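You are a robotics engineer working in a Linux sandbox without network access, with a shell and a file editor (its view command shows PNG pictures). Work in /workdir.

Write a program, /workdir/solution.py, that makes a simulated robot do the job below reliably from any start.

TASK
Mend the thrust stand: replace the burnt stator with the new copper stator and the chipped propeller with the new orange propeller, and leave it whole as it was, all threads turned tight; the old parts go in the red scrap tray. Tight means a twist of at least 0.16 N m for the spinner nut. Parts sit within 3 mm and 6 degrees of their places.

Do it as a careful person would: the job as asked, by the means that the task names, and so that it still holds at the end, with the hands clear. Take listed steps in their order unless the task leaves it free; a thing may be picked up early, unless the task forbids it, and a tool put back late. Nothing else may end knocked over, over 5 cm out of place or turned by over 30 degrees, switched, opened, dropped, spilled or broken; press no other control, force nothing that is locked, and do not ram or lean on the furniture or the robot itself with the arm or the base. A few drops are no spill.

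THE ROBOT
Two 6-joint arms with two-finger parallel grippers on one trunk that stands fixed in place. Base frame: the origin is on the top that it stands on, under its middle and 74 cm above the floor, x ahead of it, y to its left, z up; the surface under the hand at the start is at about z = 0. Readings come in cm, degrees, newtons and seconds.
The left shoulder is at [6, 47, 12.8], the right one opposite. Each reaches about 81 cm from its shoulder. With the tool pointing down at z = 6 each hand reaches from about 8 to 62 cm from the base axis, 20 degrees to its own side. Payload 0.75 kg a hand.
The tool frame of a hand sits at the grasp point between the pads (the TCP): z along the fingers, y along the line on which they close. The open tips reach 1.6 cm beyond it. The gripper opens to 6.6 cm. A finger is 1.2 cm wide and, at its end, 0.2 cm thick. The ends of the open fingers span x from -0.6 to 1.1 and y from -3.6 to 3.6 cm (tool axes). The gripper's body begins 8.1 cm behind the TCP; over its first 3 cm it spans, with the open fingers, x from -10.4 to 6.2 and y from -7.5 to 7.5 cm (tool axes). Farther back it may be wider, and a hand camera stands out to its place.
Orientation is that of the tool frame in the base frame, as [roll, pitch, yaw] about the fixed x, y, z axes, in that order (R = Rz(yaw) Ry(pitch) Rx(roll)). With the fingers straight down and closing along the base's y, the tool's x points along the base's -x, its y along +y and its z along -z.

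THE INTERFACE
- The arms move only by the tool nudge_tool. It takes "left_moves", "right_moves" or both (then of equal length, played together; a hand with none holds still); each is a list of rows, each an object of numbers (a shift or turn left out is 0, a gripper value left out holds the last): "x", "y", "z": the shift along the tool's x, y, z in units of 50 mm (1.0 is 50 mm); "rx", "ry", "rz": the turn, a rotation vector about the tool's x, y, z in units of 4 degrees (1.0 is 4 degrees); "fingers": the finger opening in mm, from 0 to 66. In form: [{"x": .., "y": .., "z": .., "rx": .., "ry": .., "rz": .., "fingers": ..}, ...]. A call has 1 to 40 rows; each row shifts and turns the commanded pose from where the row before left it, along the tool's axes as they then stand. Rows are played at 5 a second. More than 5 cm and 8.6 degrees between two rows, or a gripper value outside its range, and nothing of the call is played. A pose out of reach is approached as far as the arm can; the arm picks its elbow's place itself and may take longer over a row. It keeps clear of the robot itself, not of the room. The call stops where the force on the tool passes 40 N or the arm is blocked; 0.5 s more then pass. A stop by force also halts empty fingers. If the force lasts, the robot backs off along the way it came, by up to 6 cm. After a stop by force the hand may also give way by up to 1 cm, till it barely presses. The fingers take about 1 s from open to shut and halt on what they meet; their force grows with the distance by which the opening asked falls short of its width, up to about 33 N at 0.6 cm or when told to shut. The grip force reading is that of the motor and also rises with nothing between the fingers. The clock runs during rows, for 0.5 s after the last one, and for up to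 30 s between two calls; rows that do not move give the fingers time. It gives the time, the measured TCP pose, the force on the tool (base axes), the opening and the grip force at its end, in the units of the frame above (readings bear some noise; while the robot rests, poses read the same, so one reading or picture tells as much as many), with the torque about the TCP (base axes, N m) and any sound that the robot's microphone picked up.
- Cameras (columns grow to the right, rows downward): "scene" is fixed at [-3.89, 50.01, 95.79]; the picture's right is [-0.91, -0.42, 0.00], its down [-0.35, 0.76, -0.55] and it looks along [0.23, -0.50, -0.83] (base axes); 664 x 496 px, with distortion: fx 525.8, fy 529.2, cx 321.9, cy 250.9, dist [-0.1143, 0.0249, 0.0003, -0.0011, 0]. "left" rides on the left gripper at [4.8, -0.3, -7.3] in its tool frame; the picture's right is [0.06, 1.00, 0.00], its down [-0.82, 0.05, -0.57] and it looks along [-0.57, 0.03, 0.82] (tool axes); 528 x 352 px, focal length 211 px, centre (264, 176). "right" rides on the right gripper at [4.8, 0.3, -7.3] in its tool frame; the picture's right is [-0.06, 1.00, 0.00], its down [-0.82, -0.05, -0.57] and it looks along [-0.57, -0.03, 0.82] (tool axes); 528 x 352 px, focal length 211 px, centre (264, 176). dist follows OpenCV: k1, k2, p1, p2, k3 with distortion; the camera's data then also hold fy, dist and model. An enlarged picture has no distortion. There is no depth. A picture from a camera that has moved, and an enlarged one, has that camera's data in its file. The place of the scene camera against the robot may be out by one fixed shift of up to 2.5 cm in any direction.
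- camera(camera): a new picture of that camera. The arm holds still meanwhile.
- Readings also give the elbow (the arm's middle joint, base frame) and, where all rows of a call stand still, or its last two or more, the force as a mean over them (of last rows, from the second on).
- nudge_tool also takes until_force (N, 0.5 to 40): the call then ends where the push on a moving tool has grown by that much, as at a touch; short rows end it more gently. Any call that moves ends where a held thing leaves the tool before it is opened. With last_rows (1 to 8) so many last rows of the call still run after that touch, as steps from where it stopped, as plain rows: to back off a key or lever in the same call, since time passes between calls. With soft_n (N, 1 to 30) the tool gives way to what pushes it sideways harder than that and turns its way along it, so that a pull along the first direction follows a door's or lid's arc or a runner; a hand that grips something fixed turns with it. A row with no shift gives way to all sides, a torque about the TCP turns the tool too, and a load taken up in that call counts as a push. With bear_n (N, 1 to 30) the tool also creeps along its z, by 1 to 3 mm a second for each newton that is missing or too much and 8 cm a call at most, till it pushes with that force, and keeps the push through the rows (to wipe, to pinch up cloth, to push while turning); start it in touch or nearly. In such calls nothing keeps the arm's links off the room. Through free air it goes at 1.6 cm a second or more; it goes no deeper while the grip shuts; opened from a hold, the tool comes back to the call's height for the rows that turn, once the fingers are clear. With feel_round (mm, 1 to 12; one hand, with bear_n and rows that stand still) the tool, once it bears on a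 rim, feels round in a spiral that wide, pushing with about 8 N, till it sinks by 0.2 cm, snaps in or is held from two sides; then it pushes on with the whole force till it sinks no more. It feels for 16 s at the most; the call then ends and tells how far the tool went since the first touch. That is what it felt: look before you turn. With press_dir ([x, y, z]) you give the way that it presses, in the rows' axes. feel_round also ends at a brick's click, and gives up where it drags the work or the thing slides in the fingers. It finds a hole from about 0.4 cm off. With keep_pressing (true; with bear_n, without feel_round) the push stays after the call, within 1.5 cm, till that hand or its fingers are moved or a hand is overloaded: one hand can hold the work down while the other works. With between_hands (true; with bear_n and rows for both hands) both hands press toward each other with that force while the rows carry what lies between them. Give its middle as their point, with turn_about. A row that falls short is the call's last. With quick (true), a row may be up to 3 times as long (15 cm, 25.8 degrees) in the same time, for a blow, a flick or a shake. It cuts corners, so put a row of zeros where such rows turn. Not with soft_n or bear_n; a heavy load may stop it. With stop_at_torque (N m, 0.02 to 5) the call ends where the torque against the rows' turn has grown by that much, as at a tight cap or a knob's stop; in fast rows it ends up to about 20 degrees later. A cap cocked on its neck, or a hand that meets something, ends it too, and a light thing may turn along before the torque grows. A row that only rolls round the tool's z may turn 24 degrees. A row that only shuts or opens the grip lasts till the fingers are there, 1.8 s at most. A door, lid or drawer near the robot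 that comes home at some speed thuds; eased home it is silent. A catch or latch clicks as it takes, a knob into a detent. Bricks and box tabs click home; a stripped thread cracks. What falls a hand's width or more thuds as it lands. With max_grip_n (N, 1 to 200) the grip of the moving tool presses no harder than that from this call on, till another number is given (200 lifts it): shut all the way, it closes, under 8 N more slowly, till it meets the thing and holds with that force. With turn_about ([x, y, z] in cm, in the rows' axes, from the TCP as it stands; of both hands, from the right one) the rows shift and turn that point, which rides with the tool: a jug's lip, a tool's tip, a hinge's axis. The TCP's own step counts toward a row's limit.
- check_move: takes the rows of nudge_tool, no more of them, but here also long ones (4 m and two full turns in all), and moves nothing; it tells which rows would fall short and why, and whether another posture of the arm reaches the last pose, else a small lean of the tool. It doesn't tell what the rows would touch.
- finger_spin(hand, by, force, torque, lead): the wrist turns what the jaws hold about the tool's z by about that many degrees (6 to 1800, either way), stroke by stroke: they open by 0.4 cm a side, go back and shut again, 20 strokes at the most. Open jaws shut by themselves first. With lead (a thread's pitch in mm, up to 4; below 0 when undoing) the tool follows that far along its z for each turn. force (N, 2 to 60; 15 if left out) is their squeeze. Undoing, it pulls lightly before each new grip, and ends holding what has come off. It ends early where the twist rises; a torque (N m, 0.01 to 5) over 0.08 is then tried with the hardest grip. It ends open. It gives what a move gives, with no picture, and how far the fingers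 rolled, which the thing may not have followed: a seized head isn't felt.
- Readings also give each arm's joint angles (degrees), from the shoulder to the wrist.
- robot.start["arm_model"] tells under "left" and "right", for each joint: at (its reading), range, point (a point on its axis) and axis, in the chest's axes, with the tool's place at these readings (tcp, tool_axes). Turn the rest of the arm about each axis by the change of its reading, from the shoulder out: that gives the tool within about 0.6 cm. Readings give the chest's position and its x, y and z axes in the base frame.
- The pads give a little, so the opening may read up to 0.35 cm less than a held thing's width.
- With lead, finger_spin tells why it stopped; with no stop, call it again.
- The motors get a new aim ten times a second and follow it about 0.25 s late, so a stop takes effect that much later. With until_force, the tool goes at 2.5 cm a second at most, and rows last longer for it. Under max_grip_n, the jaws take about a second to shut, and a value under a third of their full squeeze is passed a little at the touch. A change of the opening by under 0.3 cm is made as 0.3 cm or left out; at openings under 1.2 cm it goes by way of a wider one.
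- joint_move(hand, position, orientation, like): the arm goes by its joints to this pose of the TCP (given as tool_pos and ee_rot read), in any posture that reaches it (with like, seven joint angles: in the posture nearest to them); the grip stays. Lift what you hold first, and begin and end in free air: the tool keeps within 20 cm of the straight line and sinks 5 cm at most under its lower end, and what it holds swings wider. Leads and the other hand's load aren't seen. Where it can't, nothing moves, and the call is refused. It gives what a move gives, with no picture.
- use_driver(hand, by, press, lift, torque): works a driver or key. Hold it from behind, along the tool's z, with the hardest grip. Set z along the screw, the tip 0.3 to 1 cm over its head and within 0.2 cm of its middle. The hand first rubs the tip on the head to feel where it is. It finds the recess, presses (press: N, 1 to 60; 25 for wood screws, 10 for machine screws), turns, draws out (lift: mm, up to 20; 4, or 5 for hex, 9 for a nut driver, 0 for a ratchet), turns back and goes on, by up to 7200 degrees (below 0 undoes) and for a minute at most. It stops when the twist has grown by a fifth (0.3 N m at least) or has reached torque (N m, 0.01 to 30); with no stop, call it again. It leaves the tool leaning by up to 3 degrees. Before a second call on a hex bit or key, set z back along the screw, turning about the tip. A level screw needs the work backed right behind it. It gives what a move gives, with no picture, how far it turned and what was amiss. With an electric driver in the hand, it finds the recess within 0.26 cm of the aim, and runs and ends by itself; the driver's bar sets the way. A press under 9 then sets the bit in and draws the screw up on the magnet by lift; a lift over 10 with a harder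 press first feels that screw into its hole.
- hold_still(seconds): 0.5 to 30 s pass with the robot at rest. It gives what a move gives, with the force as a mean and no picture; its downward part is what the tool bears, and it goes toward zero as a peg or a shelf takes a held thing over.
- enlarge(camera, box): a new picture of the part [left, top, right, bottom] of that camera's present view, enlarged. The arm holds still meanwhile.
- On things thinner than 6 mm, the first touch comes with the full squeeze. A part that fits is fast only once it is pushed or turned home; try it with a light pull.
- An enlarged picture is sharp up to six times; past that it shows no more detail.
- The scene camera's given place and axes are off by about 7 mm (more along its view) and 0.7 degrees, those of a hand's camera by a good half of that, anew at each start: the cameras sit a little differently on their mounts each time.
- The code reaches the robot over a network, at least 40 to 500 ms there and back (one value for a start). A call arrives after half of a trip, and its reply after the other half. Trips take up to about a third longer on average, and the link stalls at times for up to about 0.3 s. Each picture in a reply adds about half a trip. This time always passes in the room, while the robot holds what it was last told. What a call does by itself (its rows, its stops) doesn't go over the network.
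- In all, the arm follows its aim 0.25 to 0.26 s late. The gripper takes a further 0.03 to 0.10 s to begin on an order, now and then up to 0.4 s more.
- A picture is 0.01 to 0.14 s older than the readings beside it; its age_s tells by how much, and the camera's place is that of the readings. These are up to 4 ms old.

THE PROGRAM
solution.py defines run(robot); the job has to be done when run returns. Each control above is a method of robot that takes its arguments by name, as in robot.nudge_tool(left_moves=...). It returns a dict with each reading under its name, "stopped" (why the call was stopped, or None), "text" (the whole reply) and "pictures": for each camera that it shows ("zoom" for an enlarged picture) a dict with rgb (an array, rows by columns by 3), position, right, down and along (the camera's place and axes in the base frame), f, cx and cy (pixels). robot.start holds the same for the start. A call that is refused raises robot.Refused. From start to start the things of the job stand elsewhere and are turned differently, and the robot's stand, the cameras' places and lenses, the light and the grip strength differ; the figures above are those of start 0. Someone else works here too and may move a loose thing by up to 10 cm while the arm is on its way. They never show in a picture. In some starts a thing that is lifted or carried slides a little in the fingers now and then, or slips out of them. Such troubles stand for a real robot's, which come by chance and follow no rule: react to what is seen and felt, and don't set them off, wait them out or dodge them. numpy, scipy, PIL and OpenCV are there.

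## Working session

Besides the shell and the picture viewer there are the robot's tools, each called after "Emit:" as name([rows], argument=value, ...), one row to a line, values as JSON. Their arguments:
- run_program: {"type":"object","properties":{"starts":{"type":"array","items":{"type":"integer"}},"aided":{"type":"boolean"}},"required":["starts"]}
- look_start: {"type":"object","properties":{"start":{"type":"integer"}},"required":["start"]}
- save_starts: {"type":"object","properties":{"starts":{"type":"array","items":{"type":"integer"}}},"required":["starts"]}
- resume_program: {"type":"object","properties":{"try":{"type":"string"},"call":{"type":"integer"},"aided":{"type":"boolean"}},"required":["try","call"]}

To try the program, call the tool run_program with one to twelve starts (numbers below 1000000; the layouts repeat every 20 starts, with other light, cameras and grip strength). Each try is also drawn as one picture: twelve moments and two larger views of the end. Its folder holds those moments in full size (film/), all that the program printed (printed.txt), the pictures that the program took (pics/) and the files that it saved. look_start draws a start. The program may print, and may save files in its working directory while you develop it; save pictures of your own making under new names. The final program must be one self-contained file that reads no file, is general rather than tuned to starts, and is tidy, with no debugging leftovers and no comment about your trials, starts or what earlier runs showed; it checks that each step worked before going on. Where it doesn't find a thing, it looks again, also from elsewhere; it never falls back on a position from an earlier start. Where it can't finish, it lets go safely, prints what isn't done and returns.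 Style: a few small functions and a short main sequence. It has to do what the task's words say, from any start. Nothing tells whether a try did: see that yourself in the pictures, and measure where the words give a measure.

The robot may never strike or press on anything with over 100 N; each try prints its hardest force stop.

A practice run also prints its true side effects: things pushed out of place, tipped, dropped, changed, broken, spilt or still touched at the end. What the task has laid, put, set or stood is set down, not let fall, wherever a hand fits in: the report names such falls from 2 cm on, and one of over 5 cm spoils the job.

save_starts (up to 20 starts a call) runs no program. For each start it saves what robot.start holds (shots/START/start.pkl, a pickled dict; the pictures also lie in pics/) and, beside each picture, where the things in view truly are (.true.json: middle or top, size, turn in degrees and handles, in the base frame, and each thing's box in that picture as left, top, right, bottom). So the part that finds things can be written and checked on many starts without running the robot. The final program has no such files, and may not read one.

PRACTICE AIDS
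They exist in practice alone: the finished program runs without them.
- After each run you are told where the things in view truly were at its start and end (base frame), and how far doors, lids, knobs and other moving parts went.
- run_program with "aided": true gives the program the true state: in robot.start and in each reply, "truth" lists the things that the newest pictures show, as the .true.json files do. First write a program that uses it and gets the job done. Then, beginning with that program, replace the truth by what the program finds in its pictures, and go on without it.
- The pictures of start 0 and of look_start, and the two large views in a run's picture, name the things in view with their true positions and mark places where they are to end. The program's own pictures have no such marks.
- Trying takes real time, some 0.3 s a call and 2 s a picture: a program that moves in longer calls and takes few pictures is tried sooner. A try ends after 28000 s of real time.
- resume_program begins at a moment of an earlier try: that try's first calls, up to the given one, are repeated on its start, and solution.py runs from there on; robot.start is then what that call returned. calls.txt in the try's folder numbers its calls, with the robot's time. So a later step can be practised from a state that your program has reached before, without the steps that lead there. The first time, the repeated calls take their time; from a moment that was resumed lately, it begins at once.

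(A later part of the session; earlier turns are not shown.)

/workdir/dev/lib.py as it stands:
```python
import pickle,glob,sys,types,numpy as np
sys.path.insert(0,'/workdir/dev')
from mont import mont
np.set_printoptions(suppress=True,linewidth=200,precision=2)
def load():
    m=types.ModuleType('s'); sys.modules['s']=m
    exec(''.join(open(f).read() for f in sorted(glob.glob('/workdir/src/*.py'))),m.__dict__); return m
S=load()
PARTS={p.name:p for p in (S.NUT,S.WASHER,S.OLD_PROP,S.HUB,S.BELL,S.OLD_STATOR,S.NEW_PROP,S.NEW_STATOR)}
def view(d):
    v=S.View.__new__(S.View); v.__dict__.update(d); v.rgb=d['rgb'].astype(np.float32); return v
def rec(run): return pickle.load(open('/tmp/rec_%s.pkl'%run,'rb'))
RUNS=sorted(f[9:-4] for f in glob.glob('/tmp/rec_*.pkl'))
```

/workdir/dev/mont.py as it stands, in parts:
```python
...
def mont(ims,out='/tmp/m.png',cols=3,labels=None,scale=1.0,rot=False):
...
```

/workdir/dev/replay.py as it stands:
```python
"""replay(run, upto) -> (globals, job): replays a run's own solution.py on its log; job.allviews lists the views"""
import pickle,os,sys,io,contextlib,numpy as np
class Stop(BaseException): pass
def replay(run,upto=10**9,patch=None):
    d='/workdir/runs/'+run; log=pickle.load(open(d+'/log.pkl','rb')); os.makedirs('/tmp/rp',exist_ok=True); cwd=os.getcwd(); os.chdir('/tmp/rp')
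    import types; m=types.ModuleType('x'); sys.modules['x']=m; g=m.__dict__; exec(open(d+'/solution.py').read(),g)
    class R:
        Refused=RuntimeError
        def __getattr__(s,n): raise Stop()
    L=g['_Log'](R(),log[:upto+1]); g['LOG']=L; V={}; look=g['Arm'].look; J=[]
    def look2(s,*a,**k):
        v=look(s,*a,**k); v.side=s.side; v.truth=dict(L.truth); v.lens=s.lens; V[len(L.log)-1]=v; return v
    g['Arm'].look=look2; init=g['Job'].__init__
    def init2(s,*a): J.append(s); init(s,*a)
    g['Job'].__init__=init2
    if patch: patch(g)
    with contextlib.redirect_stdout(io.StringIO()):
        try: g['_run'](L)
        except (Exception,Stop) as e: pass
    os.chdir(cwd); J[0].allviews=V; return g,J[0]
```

View /tmp/m.png

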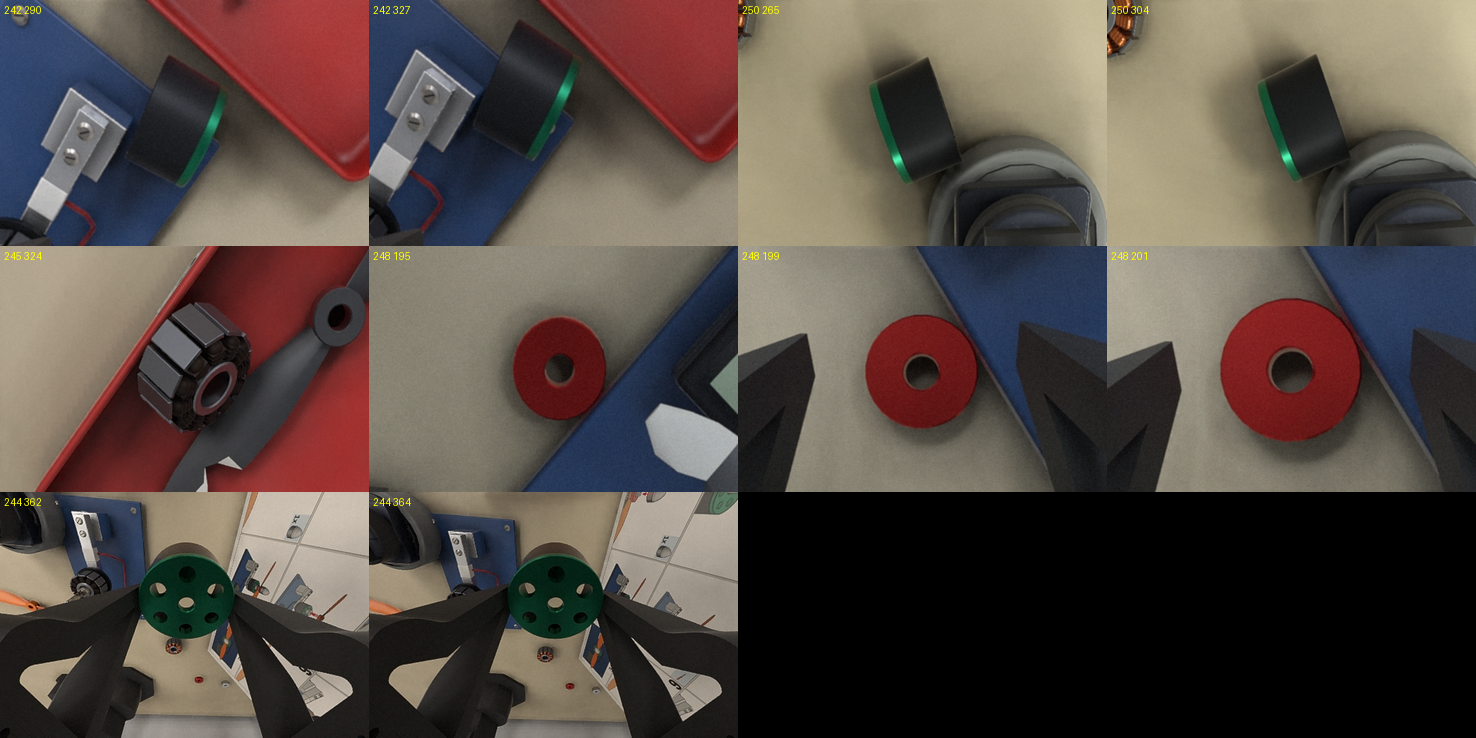

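```bash
cd /workdir && export OMP_NUM_THREADS=1 OPENBLAS_NUM_THREADS=1; (python3 dev/extract.py 053_start242 053_start240 053_start241 053_start243 053_start245 & python3 dev/extract.py 053_start250 053_start246 053_start249 053_start251 053_start247; wait); cat > dev/t_bell.py <<'EOF'
import sys; sys.path.insert(0,'/workdir/dev')
from t_side import *
C=[c for c in sum(map(cases,sys.argv[1:]),[]) if 'bell' in c[2]]
with Pool(2) as p: R=p.map(fit,C)
for r in R: print(r[0],r[2],r[3])
mont([r[4] for r in R],'/tmp/m.png',5,[r[2] for r in R],0.55)
EOF
python3 dev/t_bell.py $(cd /tmp; ls side_053* | sed 's/side_//; s/.pkl//'); grep -n "def fit_bell" -A22 dev/final_v11.py; grep -n "def tumbled\|fit_bell" -A3 dev/final_v11.py | tail -30
```

```text
053_start250 4 11
053_start242 4 11
053_start240 1 12
053_start246 0 12
053_start241 0 12
053_start249 0 13
053_start243 7 9
053_start251 0 10
053_start245 56 9
053_start247 0 11
True 240 287 bell 70 [ 1.34 -0.19 -0.09] tilt 90 dir -111 | tilt 90 yaw -22.0
True 242 290 bell 615 [-0.45  0.72  0.26] tilt 129 dir -96 | tilt 90 yaw -81.0
True 242 327 bell 742 [-0.42  0.1   0.26] tilt 129 dir -91 | tilt 90 yaw -81.0
True 242 366 bell 741 [-0.48  0.02  0.26] tilt 129 dir -97 | tilt 90 yaw -81.0
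True 242 402 bell 788 [-0.45  0.75  0.27] tilt 128 dir -97 | tilt 90 yaw -81.0
True 243 269 bell 56 [ 0.32 -0.13  0.  ] tilt 90 dir -137 | tilt 90 yaw 134.0
True 250 265 bell 1677 [-1.07  0.38  0.44] tilt 140 dir -35 | tilt 90 yaw 109.0
True 250 304 bell 1741 [-1.09  0.32  0.45] tilt 139 dir -31 | tilt 90 yaw 109.0
True 250 341 bell 1656 [-1.41  0.58  0.57] tilt 127 dir 69 | tilt 90 yaw 109.0
True 250 379 bell 1722 [-1.07  0.39  0.44] tilt 140 dir -34 | tilt 90 yaw 109.0
399:    def fit_bell(self, mask, rims, point, leeway, tilts):
400-        """The bell's pose at which the convex outline of some of its rims fits a mask, and how badly it does.
401-
402-        It is sought near these tilts and over a point that is as high as its lowest one, give or take the leeway."""
403-        if not mask.any():
404-            return None, np.inf
405-        pixels, points = cv2.convexHull(cv2.findNonZero(mask.astype(np.uint8)))[:, 0], rim_outline(rims, np.ones(3))[0]
406-        posed = lambda x: resting_bell(point + x[:3], *x[3:])
407-        misfit = lambda x: np.r_[20 * self.hull_misfit(pixels, carry(posed(x), points)), 5 * x[:3]]
408-        greens = lambda x, z: self.circles(green, posed(x), [2.45], z).mean()
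409-        bounds = [-2.5, -2.5, -leeway, -90, min(tilts) - 30], [2.5, 2.5, leeway, 450, max(tilts) + 30]
410-        fits = [least_squares(misfit, [0, 0, 0, yaw, tilt], bounds=bounds, loss="soft_l1")
411-                for yaw, tilt in product(range(0, 360, 60), tilts)]
412-        best = min(fits, key=lambda fit: fit.cost - 200 * min(0.3, greens(fit.x, 3.1) - greens(fit.x, 0.1)))
413-        return posed(best.x), best.cost
414-
415-
416-# ---------------------------------------------------------------- the arms
417-
418-TIP = np.array([0.25, 0.0, 1.65])  # the middle between the fingertips, in the tool frame
419-BODY = list(product((-10.4, 6.2), (-7.5, 7.5), [-8.1]))  # the corners of the gripper's body
420-PLAY = np.array([0.13, 0.9, 0.4, 0.1, 0.17, 0.1])  # how far each joint trails its command
421-LOW, HIGH = np.array([-170, -70, 27, -120, 15, -168]), np.array([170, 66, 168, 120, 122, 168])
399:    def fit_bell(self, mask, rims, point, leeway, tilts):
400-        """The bell's pose at which the convex outline of some of its rims fits a mask, and how badly it does.
401-
402-        It is sought near these tilts and over a point that is as high as its lowest one, give or take the leeway."""
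--
967:        pose, misfit = view.fit_bell(patches(green(view.rgb), 1000), BELL_CAP, point, 1.5, [50])
968-        if misfit < 50:
969-            self.places[BELL] = pose
970-        return misfit < 50
--
979:            pose, misfit = view.fit_bell(bell_patch(view.rgb), BELL_CAP + BELL_FOOT, guess[:3, 3], 0.1, [25, 90, 155])
980-        if misfit < 150:
981-            self.places[BELL] = pose if pose[2, 2] > 0.5 else pose @ FLIP
982-        return misfit < 150
```

View /tmp/m.png

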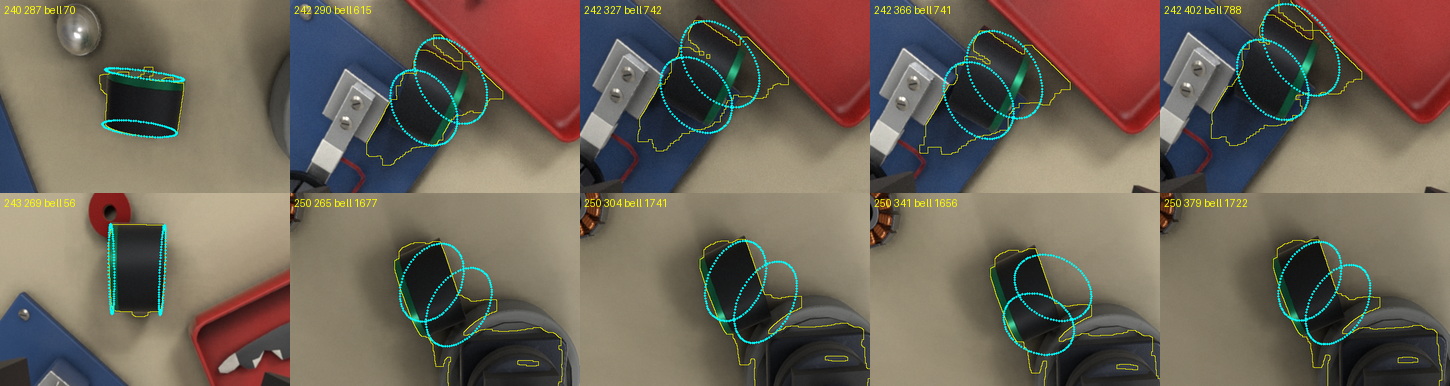

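```bash
cd /workdir; ls; ls dev | head -80; wc -l src/*.py dev/final_v11.py; cat dev/mk.sh; cat dev/edit.py
```

```text
__pycache__
dev
out.txt
pics
runs
shots
solution.py
src
start0
an1.py
an2.py
base.py
build.sh
bundle.py
calib.py
casts.py
collect.py
collect_cal.py
collect_scan.py
common.py
core_v1.py
debug.py
drop.py
drop2.py
drop3.py
drop4.py
drop5.py
dry.py
edit.py
exp1.py
exp2.py
exp3.py
exp4.py
extract.py
final_v11.py
fing.py
fit.py
flip.py
fric.py
geo.py
grips.py
lay.py
lib.py
mk.sh
mkshaft.py
mkstate.py
mont.py
o.sh
offline.py
poses.pkl
poses.py
probe.py
replay.py
seats.py
seats2.py
short.py
slips.py
slipstat.py
sweep.py
t_bell.py
t_cal.py
t_dome.py
t_fixz.py
t_gate.py
t_hang.py
t_hull.py
t_nut.py
t_over.py
t_shaft.py
t_shaft2.py
t_side.py
t_side2.py
t_side3.py
t_side4.py
t_tumble.py
t_tumble2.py
v10
v11
v12a
v12b
v2
v3
v5
v6
v7
v8
v9
vis.py
wrap.py
   439 src/a_base.py
   316 src/b_arm.py
   396 src/c_bench.py
   343 src/d_job.py
  1434 dev/final_v11.py
  2928 total
#!/bin/bash
cd /workdir; dev/build.sh src/a_base.py src/b_arm.py src/c_bench.py src/d_job.py dev/debug.py "$@"; python3 -c "import runpy; runpy.run_path('solution.py')"
import re
def swap(path,name,new):
    path='/workdir/src/'+path; src=open(path).read()
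    m=re.search(r'^    def %s\(.*?(?=\n\n    (def|#|@) ?|\n\n\n|\Z)'%name,src,re.S|re.M); assert m,name
    tail=src[m.end():]
    open(path,'w').write(src[:m.start()]+new.strip('\n')+(tail if tail else '\n'))
def sub(path,old,new):
    path='/workdir/src/'+path; src=open(path).read(); assert src.count(old)==1,(src.count(old),old)
    open(path,'w').write(src.replace(old,new))
```

```bash
cd /workdir; cat src/a_base.py src/b_arm.py
```

```text
"""Mends the thrust stand: takes its stack apart, swaps stator and propeller, and builds it up again.

A View finds known outlines in a picture, an Arm moves a hand and learns the errors of its readings, the Bench keeps a
map of the table and chooses places and grasps, and the Job handles the parts. The main sequence is at the end.

Lengths are in cm and angles in degrees. A pose is a 4 x 4 matrix; that of a part lies in the middle of its foot.
"""
from collections import Counter
from contextlib import suppress
from dataclasses import dataclass, replace
from functools import cached_property
from itertools import islice, product
from typing import Callable

import cv2
import numpy as np
from numpy.linalg import inv, norm
from scipy.optimize import least_squares, minimize
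from scipy.spatial.distance import cdist


class Failed(Exception):
    """A step cannot be done."""


class Lost(Failed):
    """A part is not where it should be."""


class Stuck(Failed):
    """A hand does not get to where it should go."""


# ---------------------------------------------------------------- geometry

def frame(shift=(0, 0, 0), turn=(0, 0, 0)):
    T = np.eye(4)
    T[:3, :3], T[:3, 3] = cv2.Rodrigues(np.radians(np.array(turn, float)))[0], shift
    return T


def turned(yaw):
    return frame(turn=(0, 0, yaw))


def raised(T, dz):
    return frame((0, 0, dz)) @ T


def turn_of(T):
    return np.degrees(cv2.Rodrigues(np.ascontiguousarray(T[:3, :3]))[0].ravel())


def heading(v):
    return np.degrees(np.arctan2(v[1], v[0]))


def carry(T, points):
    return np.asarray(points, float) @ T[:3, :3].T + T[:3, 3]


def unit(v):
    return v / (norm(v, axis=-1, keepdims=True) + 1e-9)


def apart(A, B):
    """Distance between two poses as seen from above."""
    return norm(A[:2, 3] - B[:2, 3])


def upright(T):
    return T[2, 2] > 0.95


def angle_between(A, B):
    return norm(turn_of(A @ inv(B)))


def pose_of(position, *axes):
    u, _, vt = np.linalg.svd(np.transpose(axes))
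    T = frame(position)
    T[:3, :3] = u @ vt
    return T


# ---------------------------------------------------------------- colours

BEIGE = np.float32([169, 157, 131])  # the table's colour


def ratio(rgb, a, b):
    return np.log((rgb[..., a] + 8) / (rgb[..., b] + 8))


def blue(rgb):
    return (ratio(rgb, 2, 0) > 0.45) & (ratio(rgb, 2, 1) > 0.15)


def green(rgb):
    return (ratio(rgb, 1, 0) > 0.25) & (ratio(rgb, 1, 2) > 0.02)


def red(rgb):
    return (ratio(rgb, 0, 1) > 0.55) & (ratio(rgb, 1, 2) < 0.3)


def orange(rgb):
    return (ratio(rgb, 0, 1) > 0.25) & (ratio(rgb, 1, 2) > 0.35)


def warm(rgb):
    return (ratio(rgb, 0, 1) > 0.18) & (ratio(rgb, 0, 1) < 1)


def copper(rgb):
    return (ratio(rgb, 0, 1) > 0.27) & (ratio(rgb, 1, 2) > 0.18)


def grey(rgb):
    return (abs(ratio(rgb, 0, 1)) < 0.3) & (abs(ratio(rgb, 1, 2)) < 0.35)


def dark(rgb):
    return grey(rgb) & (rgb.max(-1) < 110)


def black(rgb):
    return grey(rgb) & (rgb.max(-1) < 0.45 * np.percentile(rgb.max(-1), 70))


def steel(rgb):
    return grey(rgb) & (abs(cv2.blur(ratio(rgb, 0, 2), (5, 5))) < 0.18)


def morph(mask, operation, cells):
    return cv2.morphologyEx(mask.astype(np.uint8), operation, np.ones((cells, cells))) > 0


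def patches(mask, least):
    """The connected patches of a mask that have at least so many pixels."""
    _, labels, stats, _ = cv2.connectedComponentsWithStats(mask.astype(np.uint8), connectivity=4)
    return mask & (stats[labels, cv2.CC_STAT_AREA] >= least)


def silhouette(rgb, colours):
    """Of the wide patches that are made up of some colours, the one with the most of the first near the middle."""
    masks = [colour(rgb) for colour in colours]
    middle = (abs(np.indices(rgb.shape[:2]).T / rgb.shape[:2] - 0.5) < 0.25).all(-1).T
    mask = morph(morph(np.any(masks, axis=0), cv2.MORPH_CLOSE, 5), cv2.MORPH_OPEN, 15)
    labels = cv2.connectedComponents(mask.astype(np.uint8))[1]
    return mask & (labels == np.bincount(labels[mask & masks[0] & middle], minlength=1).argmax())


def even(rgb):
    smooth = cv2.GaussianBlur(np.log(rgb + 12), (0, 0), 1.0)
    return np.hypot(*np.gradient(smooth, axis=(0, 1))).max(-1) < 0.025


def balance(rgb):
    """The gains that undo a camera's cast. They go by the table, the yellowest of the wide and light surfaces."""
    tint = cv2.blur(ratio(rgb, 0, 2), (5, 5))
    wide = even(rgb) & (ratio(rgb, 0, 1) < ratio(rgb, 1, 2) + 0.15) & (rgb.max(-1) > 70)
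    return BEIGE / np.median(rgb[wide & (abs(tint - np.percentile(tint[wide], 80)) < 0.04)], axis=0)


def bare(rgb):
    """The pixels of a picture that show the empty table."""
    tint, light, smooth = cv2.blur(np.dstack([ratio(rgb, 0, 1), ratio(rgb, 1, 2)]), (5, 5)), rgb.max(-1), even(rgb)
    sure = smooth & grey(rgb) & (light > 80) & (abs(tint.sum(-1) - ratio(BEIGE, 0, 2)) < 0.06)
    if sure.sum() < 1000:
        return np.zeros_like(sure)
    alike = (norm(tint - np.median(tint[sure], axis=0), axis=-1) < 0.1) & (light > 0.5 * np.median(light[sure]))
    return patches(smooth & alike, 400)


# ---------------------------------------------------------------- shapes

ALL, NEAR, FAR = (-180, 180), (-70, 70), (110, 250)  # arcs of a rim, counted from the side that faces the camera
PLATE = np.array([6.5, 10.5, 0.7])  # half width, half length and height of the stand's plate
TRAY, TRAY_FLOOR = np.array([8.5, 14.0, 3.0]), 0.4  # the same for the scrap tray, and the height of its floor
SHAFT_TOP = 14.2
SHAFT_RIMS = [(0.29, SHAFT_TOP, ALL), (0.4, 14.0, ALL)]
COLUMN = np.array([(0, 0, z, 2.5 if z < 6 else 0.8) for z in range(4, 15)])  # balls round the motor's mount and shaft
TUBE_TOP, THREAD_TOP, PITCH = 9.5, 14.0, 0.125
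FINGER = np.array([(1.09, 0.84, 0.18), (0.79, 0.18, 1.68), (0.79, 0, 1.68), (-0.19, 0, 1.65), (-1.11, 0.25, -0.85)])


def joined(curves):
    return [np.vstack(c) for c in zip(*curves)]


def segment(a, b, n):
    a, b = np.array(a, float), np.array(b, float)
    return np.linspace(a, b, n + 2)[1:-1], np.tile(b - a, (n, 1))


def rim_outline(rims, eye):
    """Points and tangents of rims (radius, height, arc) round the z axis, for a camera at eye."""
    curves = []
    for r, z, (first, last) in rims:
        a = np.radians(heading(eye) + np.linspace(first, last, int((last - first) / 15 * (1 + r)), endpoint=False))
        curves.append((np.c_[r * np.cos(a), r * np.sin(a), z + 0 * a], np.c_[-np.sin(a), np.cos(a), 0 * a]))
    return joined(curves)


def nut_outline(eye):
    """The contour of the spinner nut's dome; from the side, its knurls and its foot show as well."""
    t = np.sin(np.linspace(0, 1.5, 300))
    r, z = 1.327 * (1 - t ** 1.9) ** 0.6, 1.39 + 2.01 * t
    sight, across = unit(eye - [0, 0, 1.7]), unit(np.cross(eye, (0, 0, 1)))
    normals = np.array([np.cos(a) * across + np.sin(a) * np.cross(across, sight) for a in np.linspace(0.1, 3.04, 48)])
    for _ in range(3):
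        k = (norm(normals[:, :2], axis=1)[:, None] * r + normals[:, 2:] * z).argmax(1)
        points = np.c_[r[k, None] * unit(normals[:, :2]), z[k]]
        tangents = unit(np.cross(normals, points - eye))
        normals = np.cross(points - eye, tangents)
    knurls = [carry(turned(heading(eye) + turn), [(1.39, 0, 0), (1.39, 0, 1.39)]) for turn in range(-84, 85, 24)]
    flank, foot = [segment(*ends, 8) for ends in knurls], [rim_outline([(1.39, 0, FAR), (0.42, 0, ALL)], eye)]
    return joined([(points, tangents)] + flank * int(sight[2] < 0.55) + foot * int(sight[2] < -0.15))


def plate_outline(eye):
    corners = PLATE * [(1, 1, 1), (-1, 1, 1), (-1, -1, 1), (1, -1, 1), (1, 1, 1)]
    sides = []
    for a, b in zip(corners, corners[1:]):
        drop = [0, 0, PLATE[2] * (np.cross(b - a, eye - a)[2] < 0)]
        sides.append(segment(a - drop, b - drop, 50))
    return joined(sides)


def finger_outline(gap):
    curves = []
    for s in (-1, 1):
        p = (FINGER + [0, gap / 2, 0]) * [1, s, 1]
        curves += [segment(*(p[i], p[i + 1])[::s], 12) for i in (0, 2, 3)]
    return joined(curves)


def bored(radius, height, bore, foot=True):
    """The rims of a chamfered disc with a hole."""
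    outer = [(radius, height - 0.06, ALL), (radius - 0.06, height, NEAR)]
    inner = [(bore, height - 0.06, ALL), (bore + 0.06, height, FAR)]
    return outer + inner + [(radius, 0.06, NEAR)] * foot


@dataclass(eq=False)
class Part:
    name: str
    seat: float  # height of its foot on the stand
    height: float
    width: float  # where the fingers take it
    grip: float  # height of the fingertips over its foot
    rims: list
    colour: Callable
    face: float  # a radius at which its top shows that colour
    flanks: tuple = ()  # its colours as seen from the side; none if it cannot lie on that
    fold: int = 0  # how often its looks repeat in a turn; 0 if it is plain
    marks: tuple = ()  # the radii at which that shows
    blade: float = 0.0  # how far it reaches along its x
    sheen: Callable = None  # the colour of its top, if light may wash that out
    hollow: float = 0.0  # how far over its foot the hole for the shaft begins
    ledges: tuple = ()  # other heights at which its foot may come to rest on the shaft
    domed: bool = False

    def outline(self, eye):
        return joined([rim_outline(self.rims, eye)] + ([nut_outline(eye)] if self.domed else []))

    @property
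    def half(self):
        """Half its extent along its x and y."""
        return np.array([max(self.blade, self.width / 2), self.width / 2])

    @property
    def hull(self):
        """Rims that span its convex outline."""
        taper = [(1, 0), (1, 0.4), (0.82, 0.68), (0.52, 0.88), (0.1, 1)] if self.domed else [(1, 0), (1, 1)]
        return [(r * self.width / 2, z * self.height, ALL) for r, z in taper]

    def flipped(self, pose):
        return pose @ frame((0, 0, self.height), (180, 0, 0))

    def resting(self, point, yaw, tilt):
        """Its pose when it is tilted, has its middle over a point and reaches down to that."""
        pose = frame(point, (0, 0, yaw)) @ frame(turn=(0, tilt, 0)) @ frame((0, 0, -self.height / 2))
        return raised(pose, abs(pose[2, [0, 2]]) @ [self.width / 2, self.height / 2])

    def spine(self, pose):
        """Points along the part as it lies at a pose."""
        return carry(pose, [(x, 0, self.height) for x in np.linspace(-self.blade, self.blade, int(self.blade) * 2 + 1)])


NUT_RIMS = [(1.395, 1.37, (-80, 80)), (1.327, 1.39, (-80, 80)), (1.39, 0.05, NEAR)]
BELL_CAP = [(2.585, 3.27, ALL), (2.585, 2.85, ALL)]
NUT = Part("spinner nut", 13.2, 3.4, 2.8, 0.45, NUT_RIMS, grey, 0.3, (steel,), ledges=(THREAD_TOP,), domed=True)
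WASHER = Part("red prop washer", 12.4, 0.7, 2.8, 0.2, bored(1.392, 0.7, 0.44), red, 0.9, (red, warm))
OLD_PROP = Part("chipped propeller", 11.3, 1.1, 2.0, 0.35, bored(0.994, 1.1, 0.44), dark, 0.75,
                fold=2, marks=(4, 5, 6, 7, 8), blade=11.4, sheen=grey)
HUB = Part("knurled drive hub", 10.1, 1.2, 2.4, 0.3, bored(1.193, 1.2, 0.44), grey, 0.8, (steel,))
BELL = Part("motor bell", 6.8, 3.3, 5.2, 1.6, bored(2.585, 3.3, 0.44, False), green, 1.0, (green, black),
            fold=6, marks=(1.55, 1.7, 1.85), hollow=2.9)
OLD_STATOR = Part("burnt stator", 6.6, 2.4, 4.2, 1.0, bored(1.093, 2.4, 0.745, False), dark, 1.5, (black, steel),
                  fold=12, ledges=(TUBE_TOP,))
NEW_PROP = replace(OLD_PROP, name="new orange propeller", colour=orange, sheen=warm)
NEW_STATOR = replace(OLD_STATOR, name="new copper stator", colour=copper, flanks=(copper, black, steel),
                     marks=(1.4, 1.55, 1.7))


# ---------------------------------------------------------------- pictures

class View:
    """A picture of a hand camera, with the joint angles and the camera's pose at which it was taken."""

    def __init__(self, picture, gains, q, pose):
        self.rgb, self.q, self.pose = np.float32(picture["rgb"] * gains), q, pose
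        self.f, self.centre = picture["f"], np.array([picture["cx"], picture["cy"]]) - 0.5

    @cached_property
    def table(self):
        return bare(self.rgb)

    def project(self, points, pose=None):
        d = carry(inv(self.pose if pose is None else pose), points)
        return self.centre + self.f * d[..., :2] / np.maximum(d[..., 2:], 1e-3)

    def sample(self, uv, image=None):
        uv, image = uv.astype(np.float32), self.rgb if image is None else image.astype(np.float32)
        return cv2.remap(image, uv[..., 0], uv[..., 1], cv2.INTER_LINEAR)

    def shows(self, mask, points):
        """Whether a mask over the picture is set at these points of the room (rows by columns by 3)."""
        return self.sample(self.project(points), mask) > 0.5

    def edges(self, points, tangents, reach, test, pose):
        """The strongest edges that pass a colour test across an outline: its points, their pixels and the normals."""
        uv = self.project(points, pose)
        t = unit(self.project(points + 0.01 * tangents, pose) - uv)
        normal = np.stack([-t[:, 1], t[:, 0]], 1)
        s = np.arange(-reach - 3, reach + 3.01, 0.5)
        across = uv[:, None] + normal[:, None] * s[:, None]
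        line, within = self.sample(across), self.sample(across, np.ones(self.rgb.shape[:2])) > 0.99
        inner, outer = line[:, :-12], line[:, 12:]
        slope = ((line[:, 7:-5] - line[:, 5:-7]) * unit(outer - inner)).sum(-1)
        score = slope * (test(inner, outer) & within[:, :-12] & within[:, 12:])
        i, k = np.arange(len(uv)), np.clip(score.argmax(1), 1, score.shape[1] - 2)
        a, b, c = slope[i, k - 1], slope[i, k], slope[i, k + 1]
        ok = (score[i, k] > 8) & (b >= a) & (b >= c)
        found = uv + normal * (s[k + 6] + 0.25 * (a - c) / np.minimum(a - 2 * b + c, -1e-6))[:, None]
        return points[ok], found[ok], normal[ok]

    def misfit(self, edges, pose):
        points, found, normal = edges
        return ((self.project(points, pose) - found) * normal).sum(1)

    def fit_camera(self, pose, outline, test, spread):
        """The camera's pose that lays an outline on the picture's edges, and those edges (None if too few fit)."""
        x = np.zeros(6)
        moved = lambda x: pose @ frame(x[:3], x[3:])
        for reach in (40, 25, 12, 6, 3, 2):
            edges = self.edges(*outline(moved(x)[:3, 3]), reach, test, moved(x))
            misfit = lambda x: np.r_[self.misfit(edges, moved(x)), 0.5 * x / spread]
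            x = least_squares(misfit, x, loss="cauchy", f_scale=reach / 4).x
        fits = len(edges[0]) >= 45 and np.median(abs(self.misfit(edges, moved(x)))) < 0.5
        return moved(x), edges if fits else None

    def edge_field(self, sigma):
        """The edges' directions as doubled angles, each weighted by how much it stands out from its surroundings."""
        gy, gx = np.gradient(cv2.GaussianBlur(self.rgb, (0, 0), sigma) * sigma, axis=(0, 1))
        xx, yy, xy = (gx * gx).sum(-1), (gy * gy).sum(-1), (gx * gy).sum(-1)
        around = xx + yy + 2 * cv2.GaussianBlur(xx + yy, (0, 0), 2 * sigma + 2) + 6
        return (1.6 * np.dstack([xx - yy, 2 * xy]) / around[..., None]).astype(np.float32)
< truncated lines 371-485 >
...]["rgb"]))
        self.fingers_seen = 0.0  # the share of the fingers' outline that bears out the lens's pose on the hand
        self.edge = 0.0  # how far the table is known to reach on this arm's side; a wall may stand there
        self.tall = np.empty((0, 2))  # points of the table on which tall things stand
        self.part = self.held = None  # the part in the fingers and its pose in the tool frame

    # kinematics

    def forward(self, q):
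        """The tool's pose as it is read at these joint angles, and its Jacobian."""
        T, axes, points = np.eye(4), [], []
        for axis, point, angle in zip(self.axes, self.points, q - self.zero):
            axes.append(T[:3, :3] @ axis)
            points.append(carry(T, point))
            joint = frame(turn=axis * angle)
            joint[:3, 3] = point - joint[:3, :3] @ point
            T = T @ joint
        T = T @ self.home
        return T, np.vstack([np.radians(np.cross(axes, T[:3, 3] - points)).T, np.transpose(axes)])

    def inverse(self, T, q):
        for _ in range(25):
            now, J = self.forward(q)
            miss = np.r_[T[:3, 3] - now[:3, 3], turn_of(T @ inv(now))]
            if abs(miss).max() < 1e-3:
                return (q + 180) % 360 - 180
            step = np.linalg.solve(J.T @ J + 1e-5 * np.eye(6), J.T @ miss)
            q = q + step / max(1, abs(step[:5]).max() / 20)
        return None

    def swing(self, T):
        """Maps the fixed shift between the readings of the tool and of its camera to its effect at a pose."""
        return np.eye(3) - T[:3, :3] @ self.home[:3, :3].T

    def read(self, reply):
        roll, pitch, yaw = reply[self.side + "_ee_rot"]
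        T = frame(reply[self.side + "_tool_pos"], (0, 0, yaw)) @ frame(turn=(0, pitch, 0)) @ frame(turn=(roll, 0, 0))
        joints = np.delete(reply[self.side + "_joint angles"], 2)
        q = self.inverse(frame(self.swing(T) @ self.bias) @ T, joints)
        self.q, self.gap, self.reply = joints if q is None else q, reply[self.side + "_finger_gap"], reply

    def camera_at(self, q, error=None):
        """The camera's true pose; the error holds offsets of the joints, the arm's foot and the camera's mount."""
        e = self.error if error is None else error
        return frame(e[6:9]) @ self.forward(q + e[:6])[0] @ self.lens @ frame(e[9:12], e[12:])

    def pose(self, q=None):
        return self.camera_at(self.q if q is None else q) @ inv(self.lens)

    def load(self):
        """The pose of the part in the fingers."""
        return self.pose() @ self.held

    def joints_for(self, T, near=None):
        e = self.error
        if near is None:
            out, yaw = heading(T[:3, 3] - self.shoulder), heading([T[1, 1] - T[0, 0], -T[0, 1] - T[1, 0]])
            near = np.array([-self.sign * out, 15, 80, 0, 85, self.sign * (yaw - out)])
        q = self.inverse(frame(-e[6:9]) @ T @ self.lens @ inv(self.lens @ frame(e[9:12], e[12:])), near)
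        return None if q is None else q - e[:6]

    def farthest_back(self, swivel):
        """The least angle of the shoulder at which the elbow keeps off a wall at the table's edge."""
        room = max(3.5, self.edge - abs(self.shoulder[1]) - 7)
        return UPRIGHT - np.degrees(np.arcsin(room / max(room, UPPER_ARM * np.sin(np.radians(swivel)))))

    def reach(self, T, swinging=False):
        """The joint angles for a pose, or None if it is out of reach; if swinging, the elbow needs room all round."""
        q = self.joints_for(T) if norm(carry(T, (0, 0, -20)) - self.shoulder) < 63 else None
        if q is None or (q < LOW).any() or (q > HIGH).any():
            return None
        return q if q[1] > self.farthest_back(90 if swinging else q[0]) else None

    def easiest(self, poses):
        """Of some poses, the one within reach that points across to the other arm and turns the last joint little."""
        strain = lambda T, q: np.inf if q is None else abs(q[5]) + 500 * self.sign * T[1, 2]
        return min(poses, key=lambda T: strain(T, self.reach(T)))

    def gate(self, T, within=np.inf, height=CRUISE):
        """A pose lifted for travelling, and drawn in, pushed out or set more upright as the reach demands."""
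        tips, tilt = carry(T, TIP), np.degrees(np.cross(T[:3, 2], (0, 0, -1)))
        back, lifted = (self.shoulder - tips) * [1, 1, 0], np.maximum(tips, [-np.inf, -np.inf, height])
        wanted = max(0, norm(back) - within)
        ways = product(range(-24, int(norm(back)) - 8), (0, 0.3, 0.6, 1))
        ways = sorted(ways, key=lambda way: abs(way[0] - wanted) + 40 * way[1])
        gates = (frame(lifted + d * unit(back), share * tilt) @ frame(-tips) @ T for d, share in ways)
        return next((gate for gate in gates if self.reach(gate, swinging=True) is not None), frame(lifted - tips) @ T)

    def path_to(self, T, step):
        """Joint angles along the way to a pose, which curves round the shoulder."""
        start, end = self.pose(), self.joints_for(T)
        if end is None:
            raise Stuck("the %s hand cannot reach its goal" % self.side)
        n = int(max(norm(T[:3, 3] - start[:3, 3]) / step, abs(end - self.q).max() / 5, angle_between(T, start) / 5)) + 1
        a, b = (complex(*(P[:3, 3] - self.shoulder)[:2]) for P in (start, T))
        path = []
        for s in np.arange(1, n + 1) / n:
            q, out = self.q + s * (end - self.q), a * (b / a) ** s
            between = self.pose(q)
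            between[:3, 3] = *(self.shoulder[:2] + [out.real, out.imag]), start[2, 3] + s * (T[2, 3] - start[2, 3])
            exact = self.joints_for(between, q)
            q = q if exact is None else np.clip(exact, LOW - 4, HIGH + 3)
            path.append(np.r_[q[0], max(q[1], self.farthest_back(q[0]) - 1), q[2:]])
        return path

    # motion

    def nudge(self, rows, **options):
        """Plays rows and tells whether they ran to their end."""
        for first in range(0, len(rows), 40):
            self.read(self.robot.nudge_tool(**{self.side + "_moves": rows[first:first + 40]}, **options))
            halted = self.reply["stopped"] or "out of reach" in self.reply["text"]
            if halted:
                self.aim, self.way = self.q, np.zeros(6)
                break
        if self.part and self.gap < self.part.width - 0.6:
            part, self.part = self.part, None
            raise Lost("the %s has slipped from the fingers" % part.name)
        return not halted

    def follow(self, path, free=True):
        """Leads each joint along a path by its play. Through free air, what it falls short is made up next time."""
        rows, last = [], self.q
        for q in path:
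            moved = abs(q - last) > 0.02 + PLAY / 4
            self.way, last = np.where(moved, np.sign(q - last), self.way), np.where(moved, q, last)
            aim = q + PLAY * self.way
            rows += rows_for(inv(self.forward(self.aim)[0]) @ self.forward(aim)[0])
            self.aim = aim
        done = self.nudge(rows)
        if done and free:
            self.aim = self.aim - np.clip(path[-1] - self.q, -1, 1)
        return done

    def move(self, T, step=2.0, free=True):
        return self.follow(self.path_to(T, step), free)

    def dip(self, dz, free=True):
        """Moves the tool a little up or down by the shoulder alone, while friction holds the other joints in line."""
        turn, n = np.eye(6)[1] * dz / self.forward(self.q)[1][2, 1], int(abs(dz) / 0.15) + 1
        self.way = np.zeros(6)
        return self.follow([self.q + turn * (i + 1) / n for i in range(n)], free)

    def settle(self, T, within=0.15, sideways=0.08):
        """Comes down on a pose, then trims the height by the shoulder and what is left sideways by the wrist."""
        if (self.pose() - T)[2, 3] > 0.8:
            self.move(raised(T, 0.5), 0.5)
        going = self.move(T, 0.1)
        for _ in range(9):
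            miss = carry(T, TIP) - carry(self.pose(), TIP)
            if not going or (abs(miss[2]) < within and norm(miss[:2]) < sideways and angle_between(self.pose(), T) < 2):
                break
            if norm(miss[:2]) > max(0.4, sideways) or angle_between(self.pose(), T) > 2:
                going = self.move(T, 0.2)
            elif abs(miss[2]) > within:
                going = self.dip(miss[2])
            else:
                turn = 0.8 * np.linalg.solve(self.forward(self.q)[1][:2, 3:5], miss[:2])
                going = self.follow([self.q + s * np.r_[0, 0, 0, turn, 0] for s in (0.5, 1)])
        if norm(carry(T, TIP) - carry(self.pose(), TIP)) > 1.2:
            raise Stuck("the %s hand does not get down to its goal" % self.side)

    def brushes(self, poses):
        """Whether the fingers or their load would come close to a tall thing at any of these poses or between them."""
        points = np.vstack([TIP, (0, -4, -6), (0, 4, -6), *(self.part.spine(self.held) if self.part else [])])
        swept = np.array([carry(T, points) for T in poses])
        swept = np.linspace(swept[:-1], swept[1:], 8).reshape(-1, 3)
        return cdist(swept[swept[:, 2] < OVER - 2, :2], self.tall).min(initial=np.inf) < 4

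    def go_to(self, T):
        if norm((self.pose() - T)[:3, 3]) > 0.7 or angle_between(self.pose(), T) > 3:
            if not (self.move(T) or norm((self.pose() - T)[:3, 3]) < 2.5 or self.move(T)):
                raise Stuck("the %s hand is stopped on its way" % self.side)

    def travel(self, T):
        """Goes up, across and down to a pose; near the trunk it draws in, and near tall things it keeps high."""
        if apart(self.pose(), T) > 1.5 or angle_between(self.pose(), T) > 10:
            start, end = self.gate(self.pose()), self.gate(T)
            far = apart(start, end) > 8 or angle_between(start, end) > 30
            by_trunk = norm(np.linspace(start[:2, 3], end[:2, 3], 21) - POLE[5, :2], axis=1).min() < 18
            self.go_to(start)
            for stop in [self.gate(start, 29), self.gate(end, 29), end] if far and by_trunk else [end]:
                if far and self.brushes([self.pose(q) for q in self.path_to(stop, 2.0)]):
                    self.go_to(self.gate(self.pose(), height=OVER))
                    self.go_to(self.gate(stop, height=OVER))
                self.go_to(stop)
        self.go_to(T)

    def park(self):
        T = self.gate(tool_at((32, 38 * self.sign, 24), 0))
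        if apart(self.pose(), T) > 3:
            self.travel(T)

    def roll(self, to, pace=20, **options):
        """Turns the last joint alone, by pace degrees a row, to an angle counted clockwise from its middle."""
        angle = to + self.sign * self.aim[5]
        n = int(abs(angle) / pace) + 1
        self.aim = np.r_[self.aim[:5], -self.sign * to]
        return self.nudge([{"rz": float(angle / n / 4)}] * n, **options)

    def fingers(self, gap):
        self.part = None
        rows = [{"fingers": float(np.clip(10 * gap, 0, 66))}, {}]
        if not self.nudge(rows):
            self.nudge(rows)

    def shut_on(self, part):
        """Shuts the fingers and checks that they have met something as wide as the part."""
        self.fingers(0)
        if not -0.5 < self.gap - part.width < 0.05:
            self.fingers(part.width + 1.6)
            raise Lost("the fingers have missed the %s" % part.name)
        self.part = part

    # sight

    def look(self, points=None, margin=0.0):
        """A view of all that the camera sees, or enlarged so as to show these points with a margin round them."""
        if points is None:
            picture = self.robot.camera(camera=self.side)["pictures"][self.side]
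        else:
            whole = View(self.robot.start["pictures"][self.side], self.gains, self.q, self.camera_at(self.q))
            size = np.array(whole.rgb.shape[1::-1])
            uv = np.clip(whole.project(points), 0, size)
            pad = margin * whole.f / max(3, carry(inv(whole.pose), points)[:, 2].mean())
            half = size * np.clip(((np.ptp(uv, axis=0) / 2 + pad) / size).max(), 1 / 12, 1 / 2)
            middle = np.clip((uv.min(0) + uv.max(0)) / 2, half, size - half)
            box = np.r_[middle - half, middle + half].round().astype(int).tolist()
            picture = self.robot.enlarge(camera=self.side, box=box)["pictures"]["zoom"]
        T = stated_pose(picture) @ inv(self.mount)
        self.bias_equations.append(np.c_[self.swing(T), T[:3, 3] - self.reply[self.side + "_tool_pos"]])
        equations = np.vstack(self.bias_equations)
        self.bias = np.linalg.lstsq(equations[:, :3], equations[:, 3], rcond=None)[0]
        q = self.inverse(T, self.q)
        self.q = self.q if q is None else q
        return View(picture, self.gains, self.q, self.camera_at(self.q))

    def look_at(self, part, pose, margin):
        return self.look(carry(pose, part.outline(carry(inv(pose), self.camera_at(self.q)[:3, 3]))[0]), margin)

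    def find_fingers(self):
        """Learns from the fingers' outline how the camera sits on the hand, if they stand out better than before."""
        self.fingers(4.4)
        outline, lens = finger_outline(self.gap), self.mount
        against_light = lambda inner, outer: (inner.max(-1) < 100) & (outer.max(-1) > inner.max(-1) + 35)
        for margin in (5, 1):
            view = self.look(carry(self.camera_at(self.q) @ inv(lens), outline[0]), margin)
            lens, edges = view.fit_camera(lens, lambda eye: outline, against_light, np.repeat([0.5, 0.15], 3))
        share = 0 if edges is None else len(edges[0]) / len(outline[0])
        if share > self.fingers_seen and norm((lens - self.mount)[:3, 3]) < 4 and angle_between(lens, self.mount) < 2.5:
            self.lens, self.fingers_seen = lens, share
        self.fingers(6.6)

    def calibrate(self, view, seen, stand, loose):
        """Fits the errors of the readings to one more view of the stand's plate, which it shows near the pose seen.

        Returns the stand's pose, which is fitted along with them if loose."""
        guess, beige = inv(seen) @ view.pose, ratio(BEIGE, 0, 2)
        on_table = lambda inner, outer: (ratio(inner, 0, 2) < beige - 0.45) & (abs(ratio(outer, 0, 2) - beige) < 0.16)
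        pose, edges = view.fit_camera(guess, plate_outline, on_table, np.repeat([1.0, 3.0], 3))
        if edges is None or angle_between(pose, guess) > 12:
            return stand
        self.plate_views.append((view, edges))
        swivel, foot, place = (1, 0.5, 10) if loose else (2, 2, 1e-3)
        spread = np.r_[swivel, 1, 1, 3, 3, 3, foot, foot, 1, np.repeat([0.15, 0.3, place], 3)]
        moved = lambda x: stand @ frame((*x[15:17], 0), (0, 0, x[17]))
        camera = lambda view, x: inv(moved(x)) @ self.camera_at(view.q, x[:15])
        misfit = lambda x: np.concatenate([v.misfit(e, camera(v, x)) for v, e in self.plate_views] + [x / spread])
        x = least_squares(misfit, np.r_[self.error, 0, 0, 0], loss="soft_l1", x_scale=spread, max_nfev=25).x
        self.error = x[:15]
        return moved(x)
```

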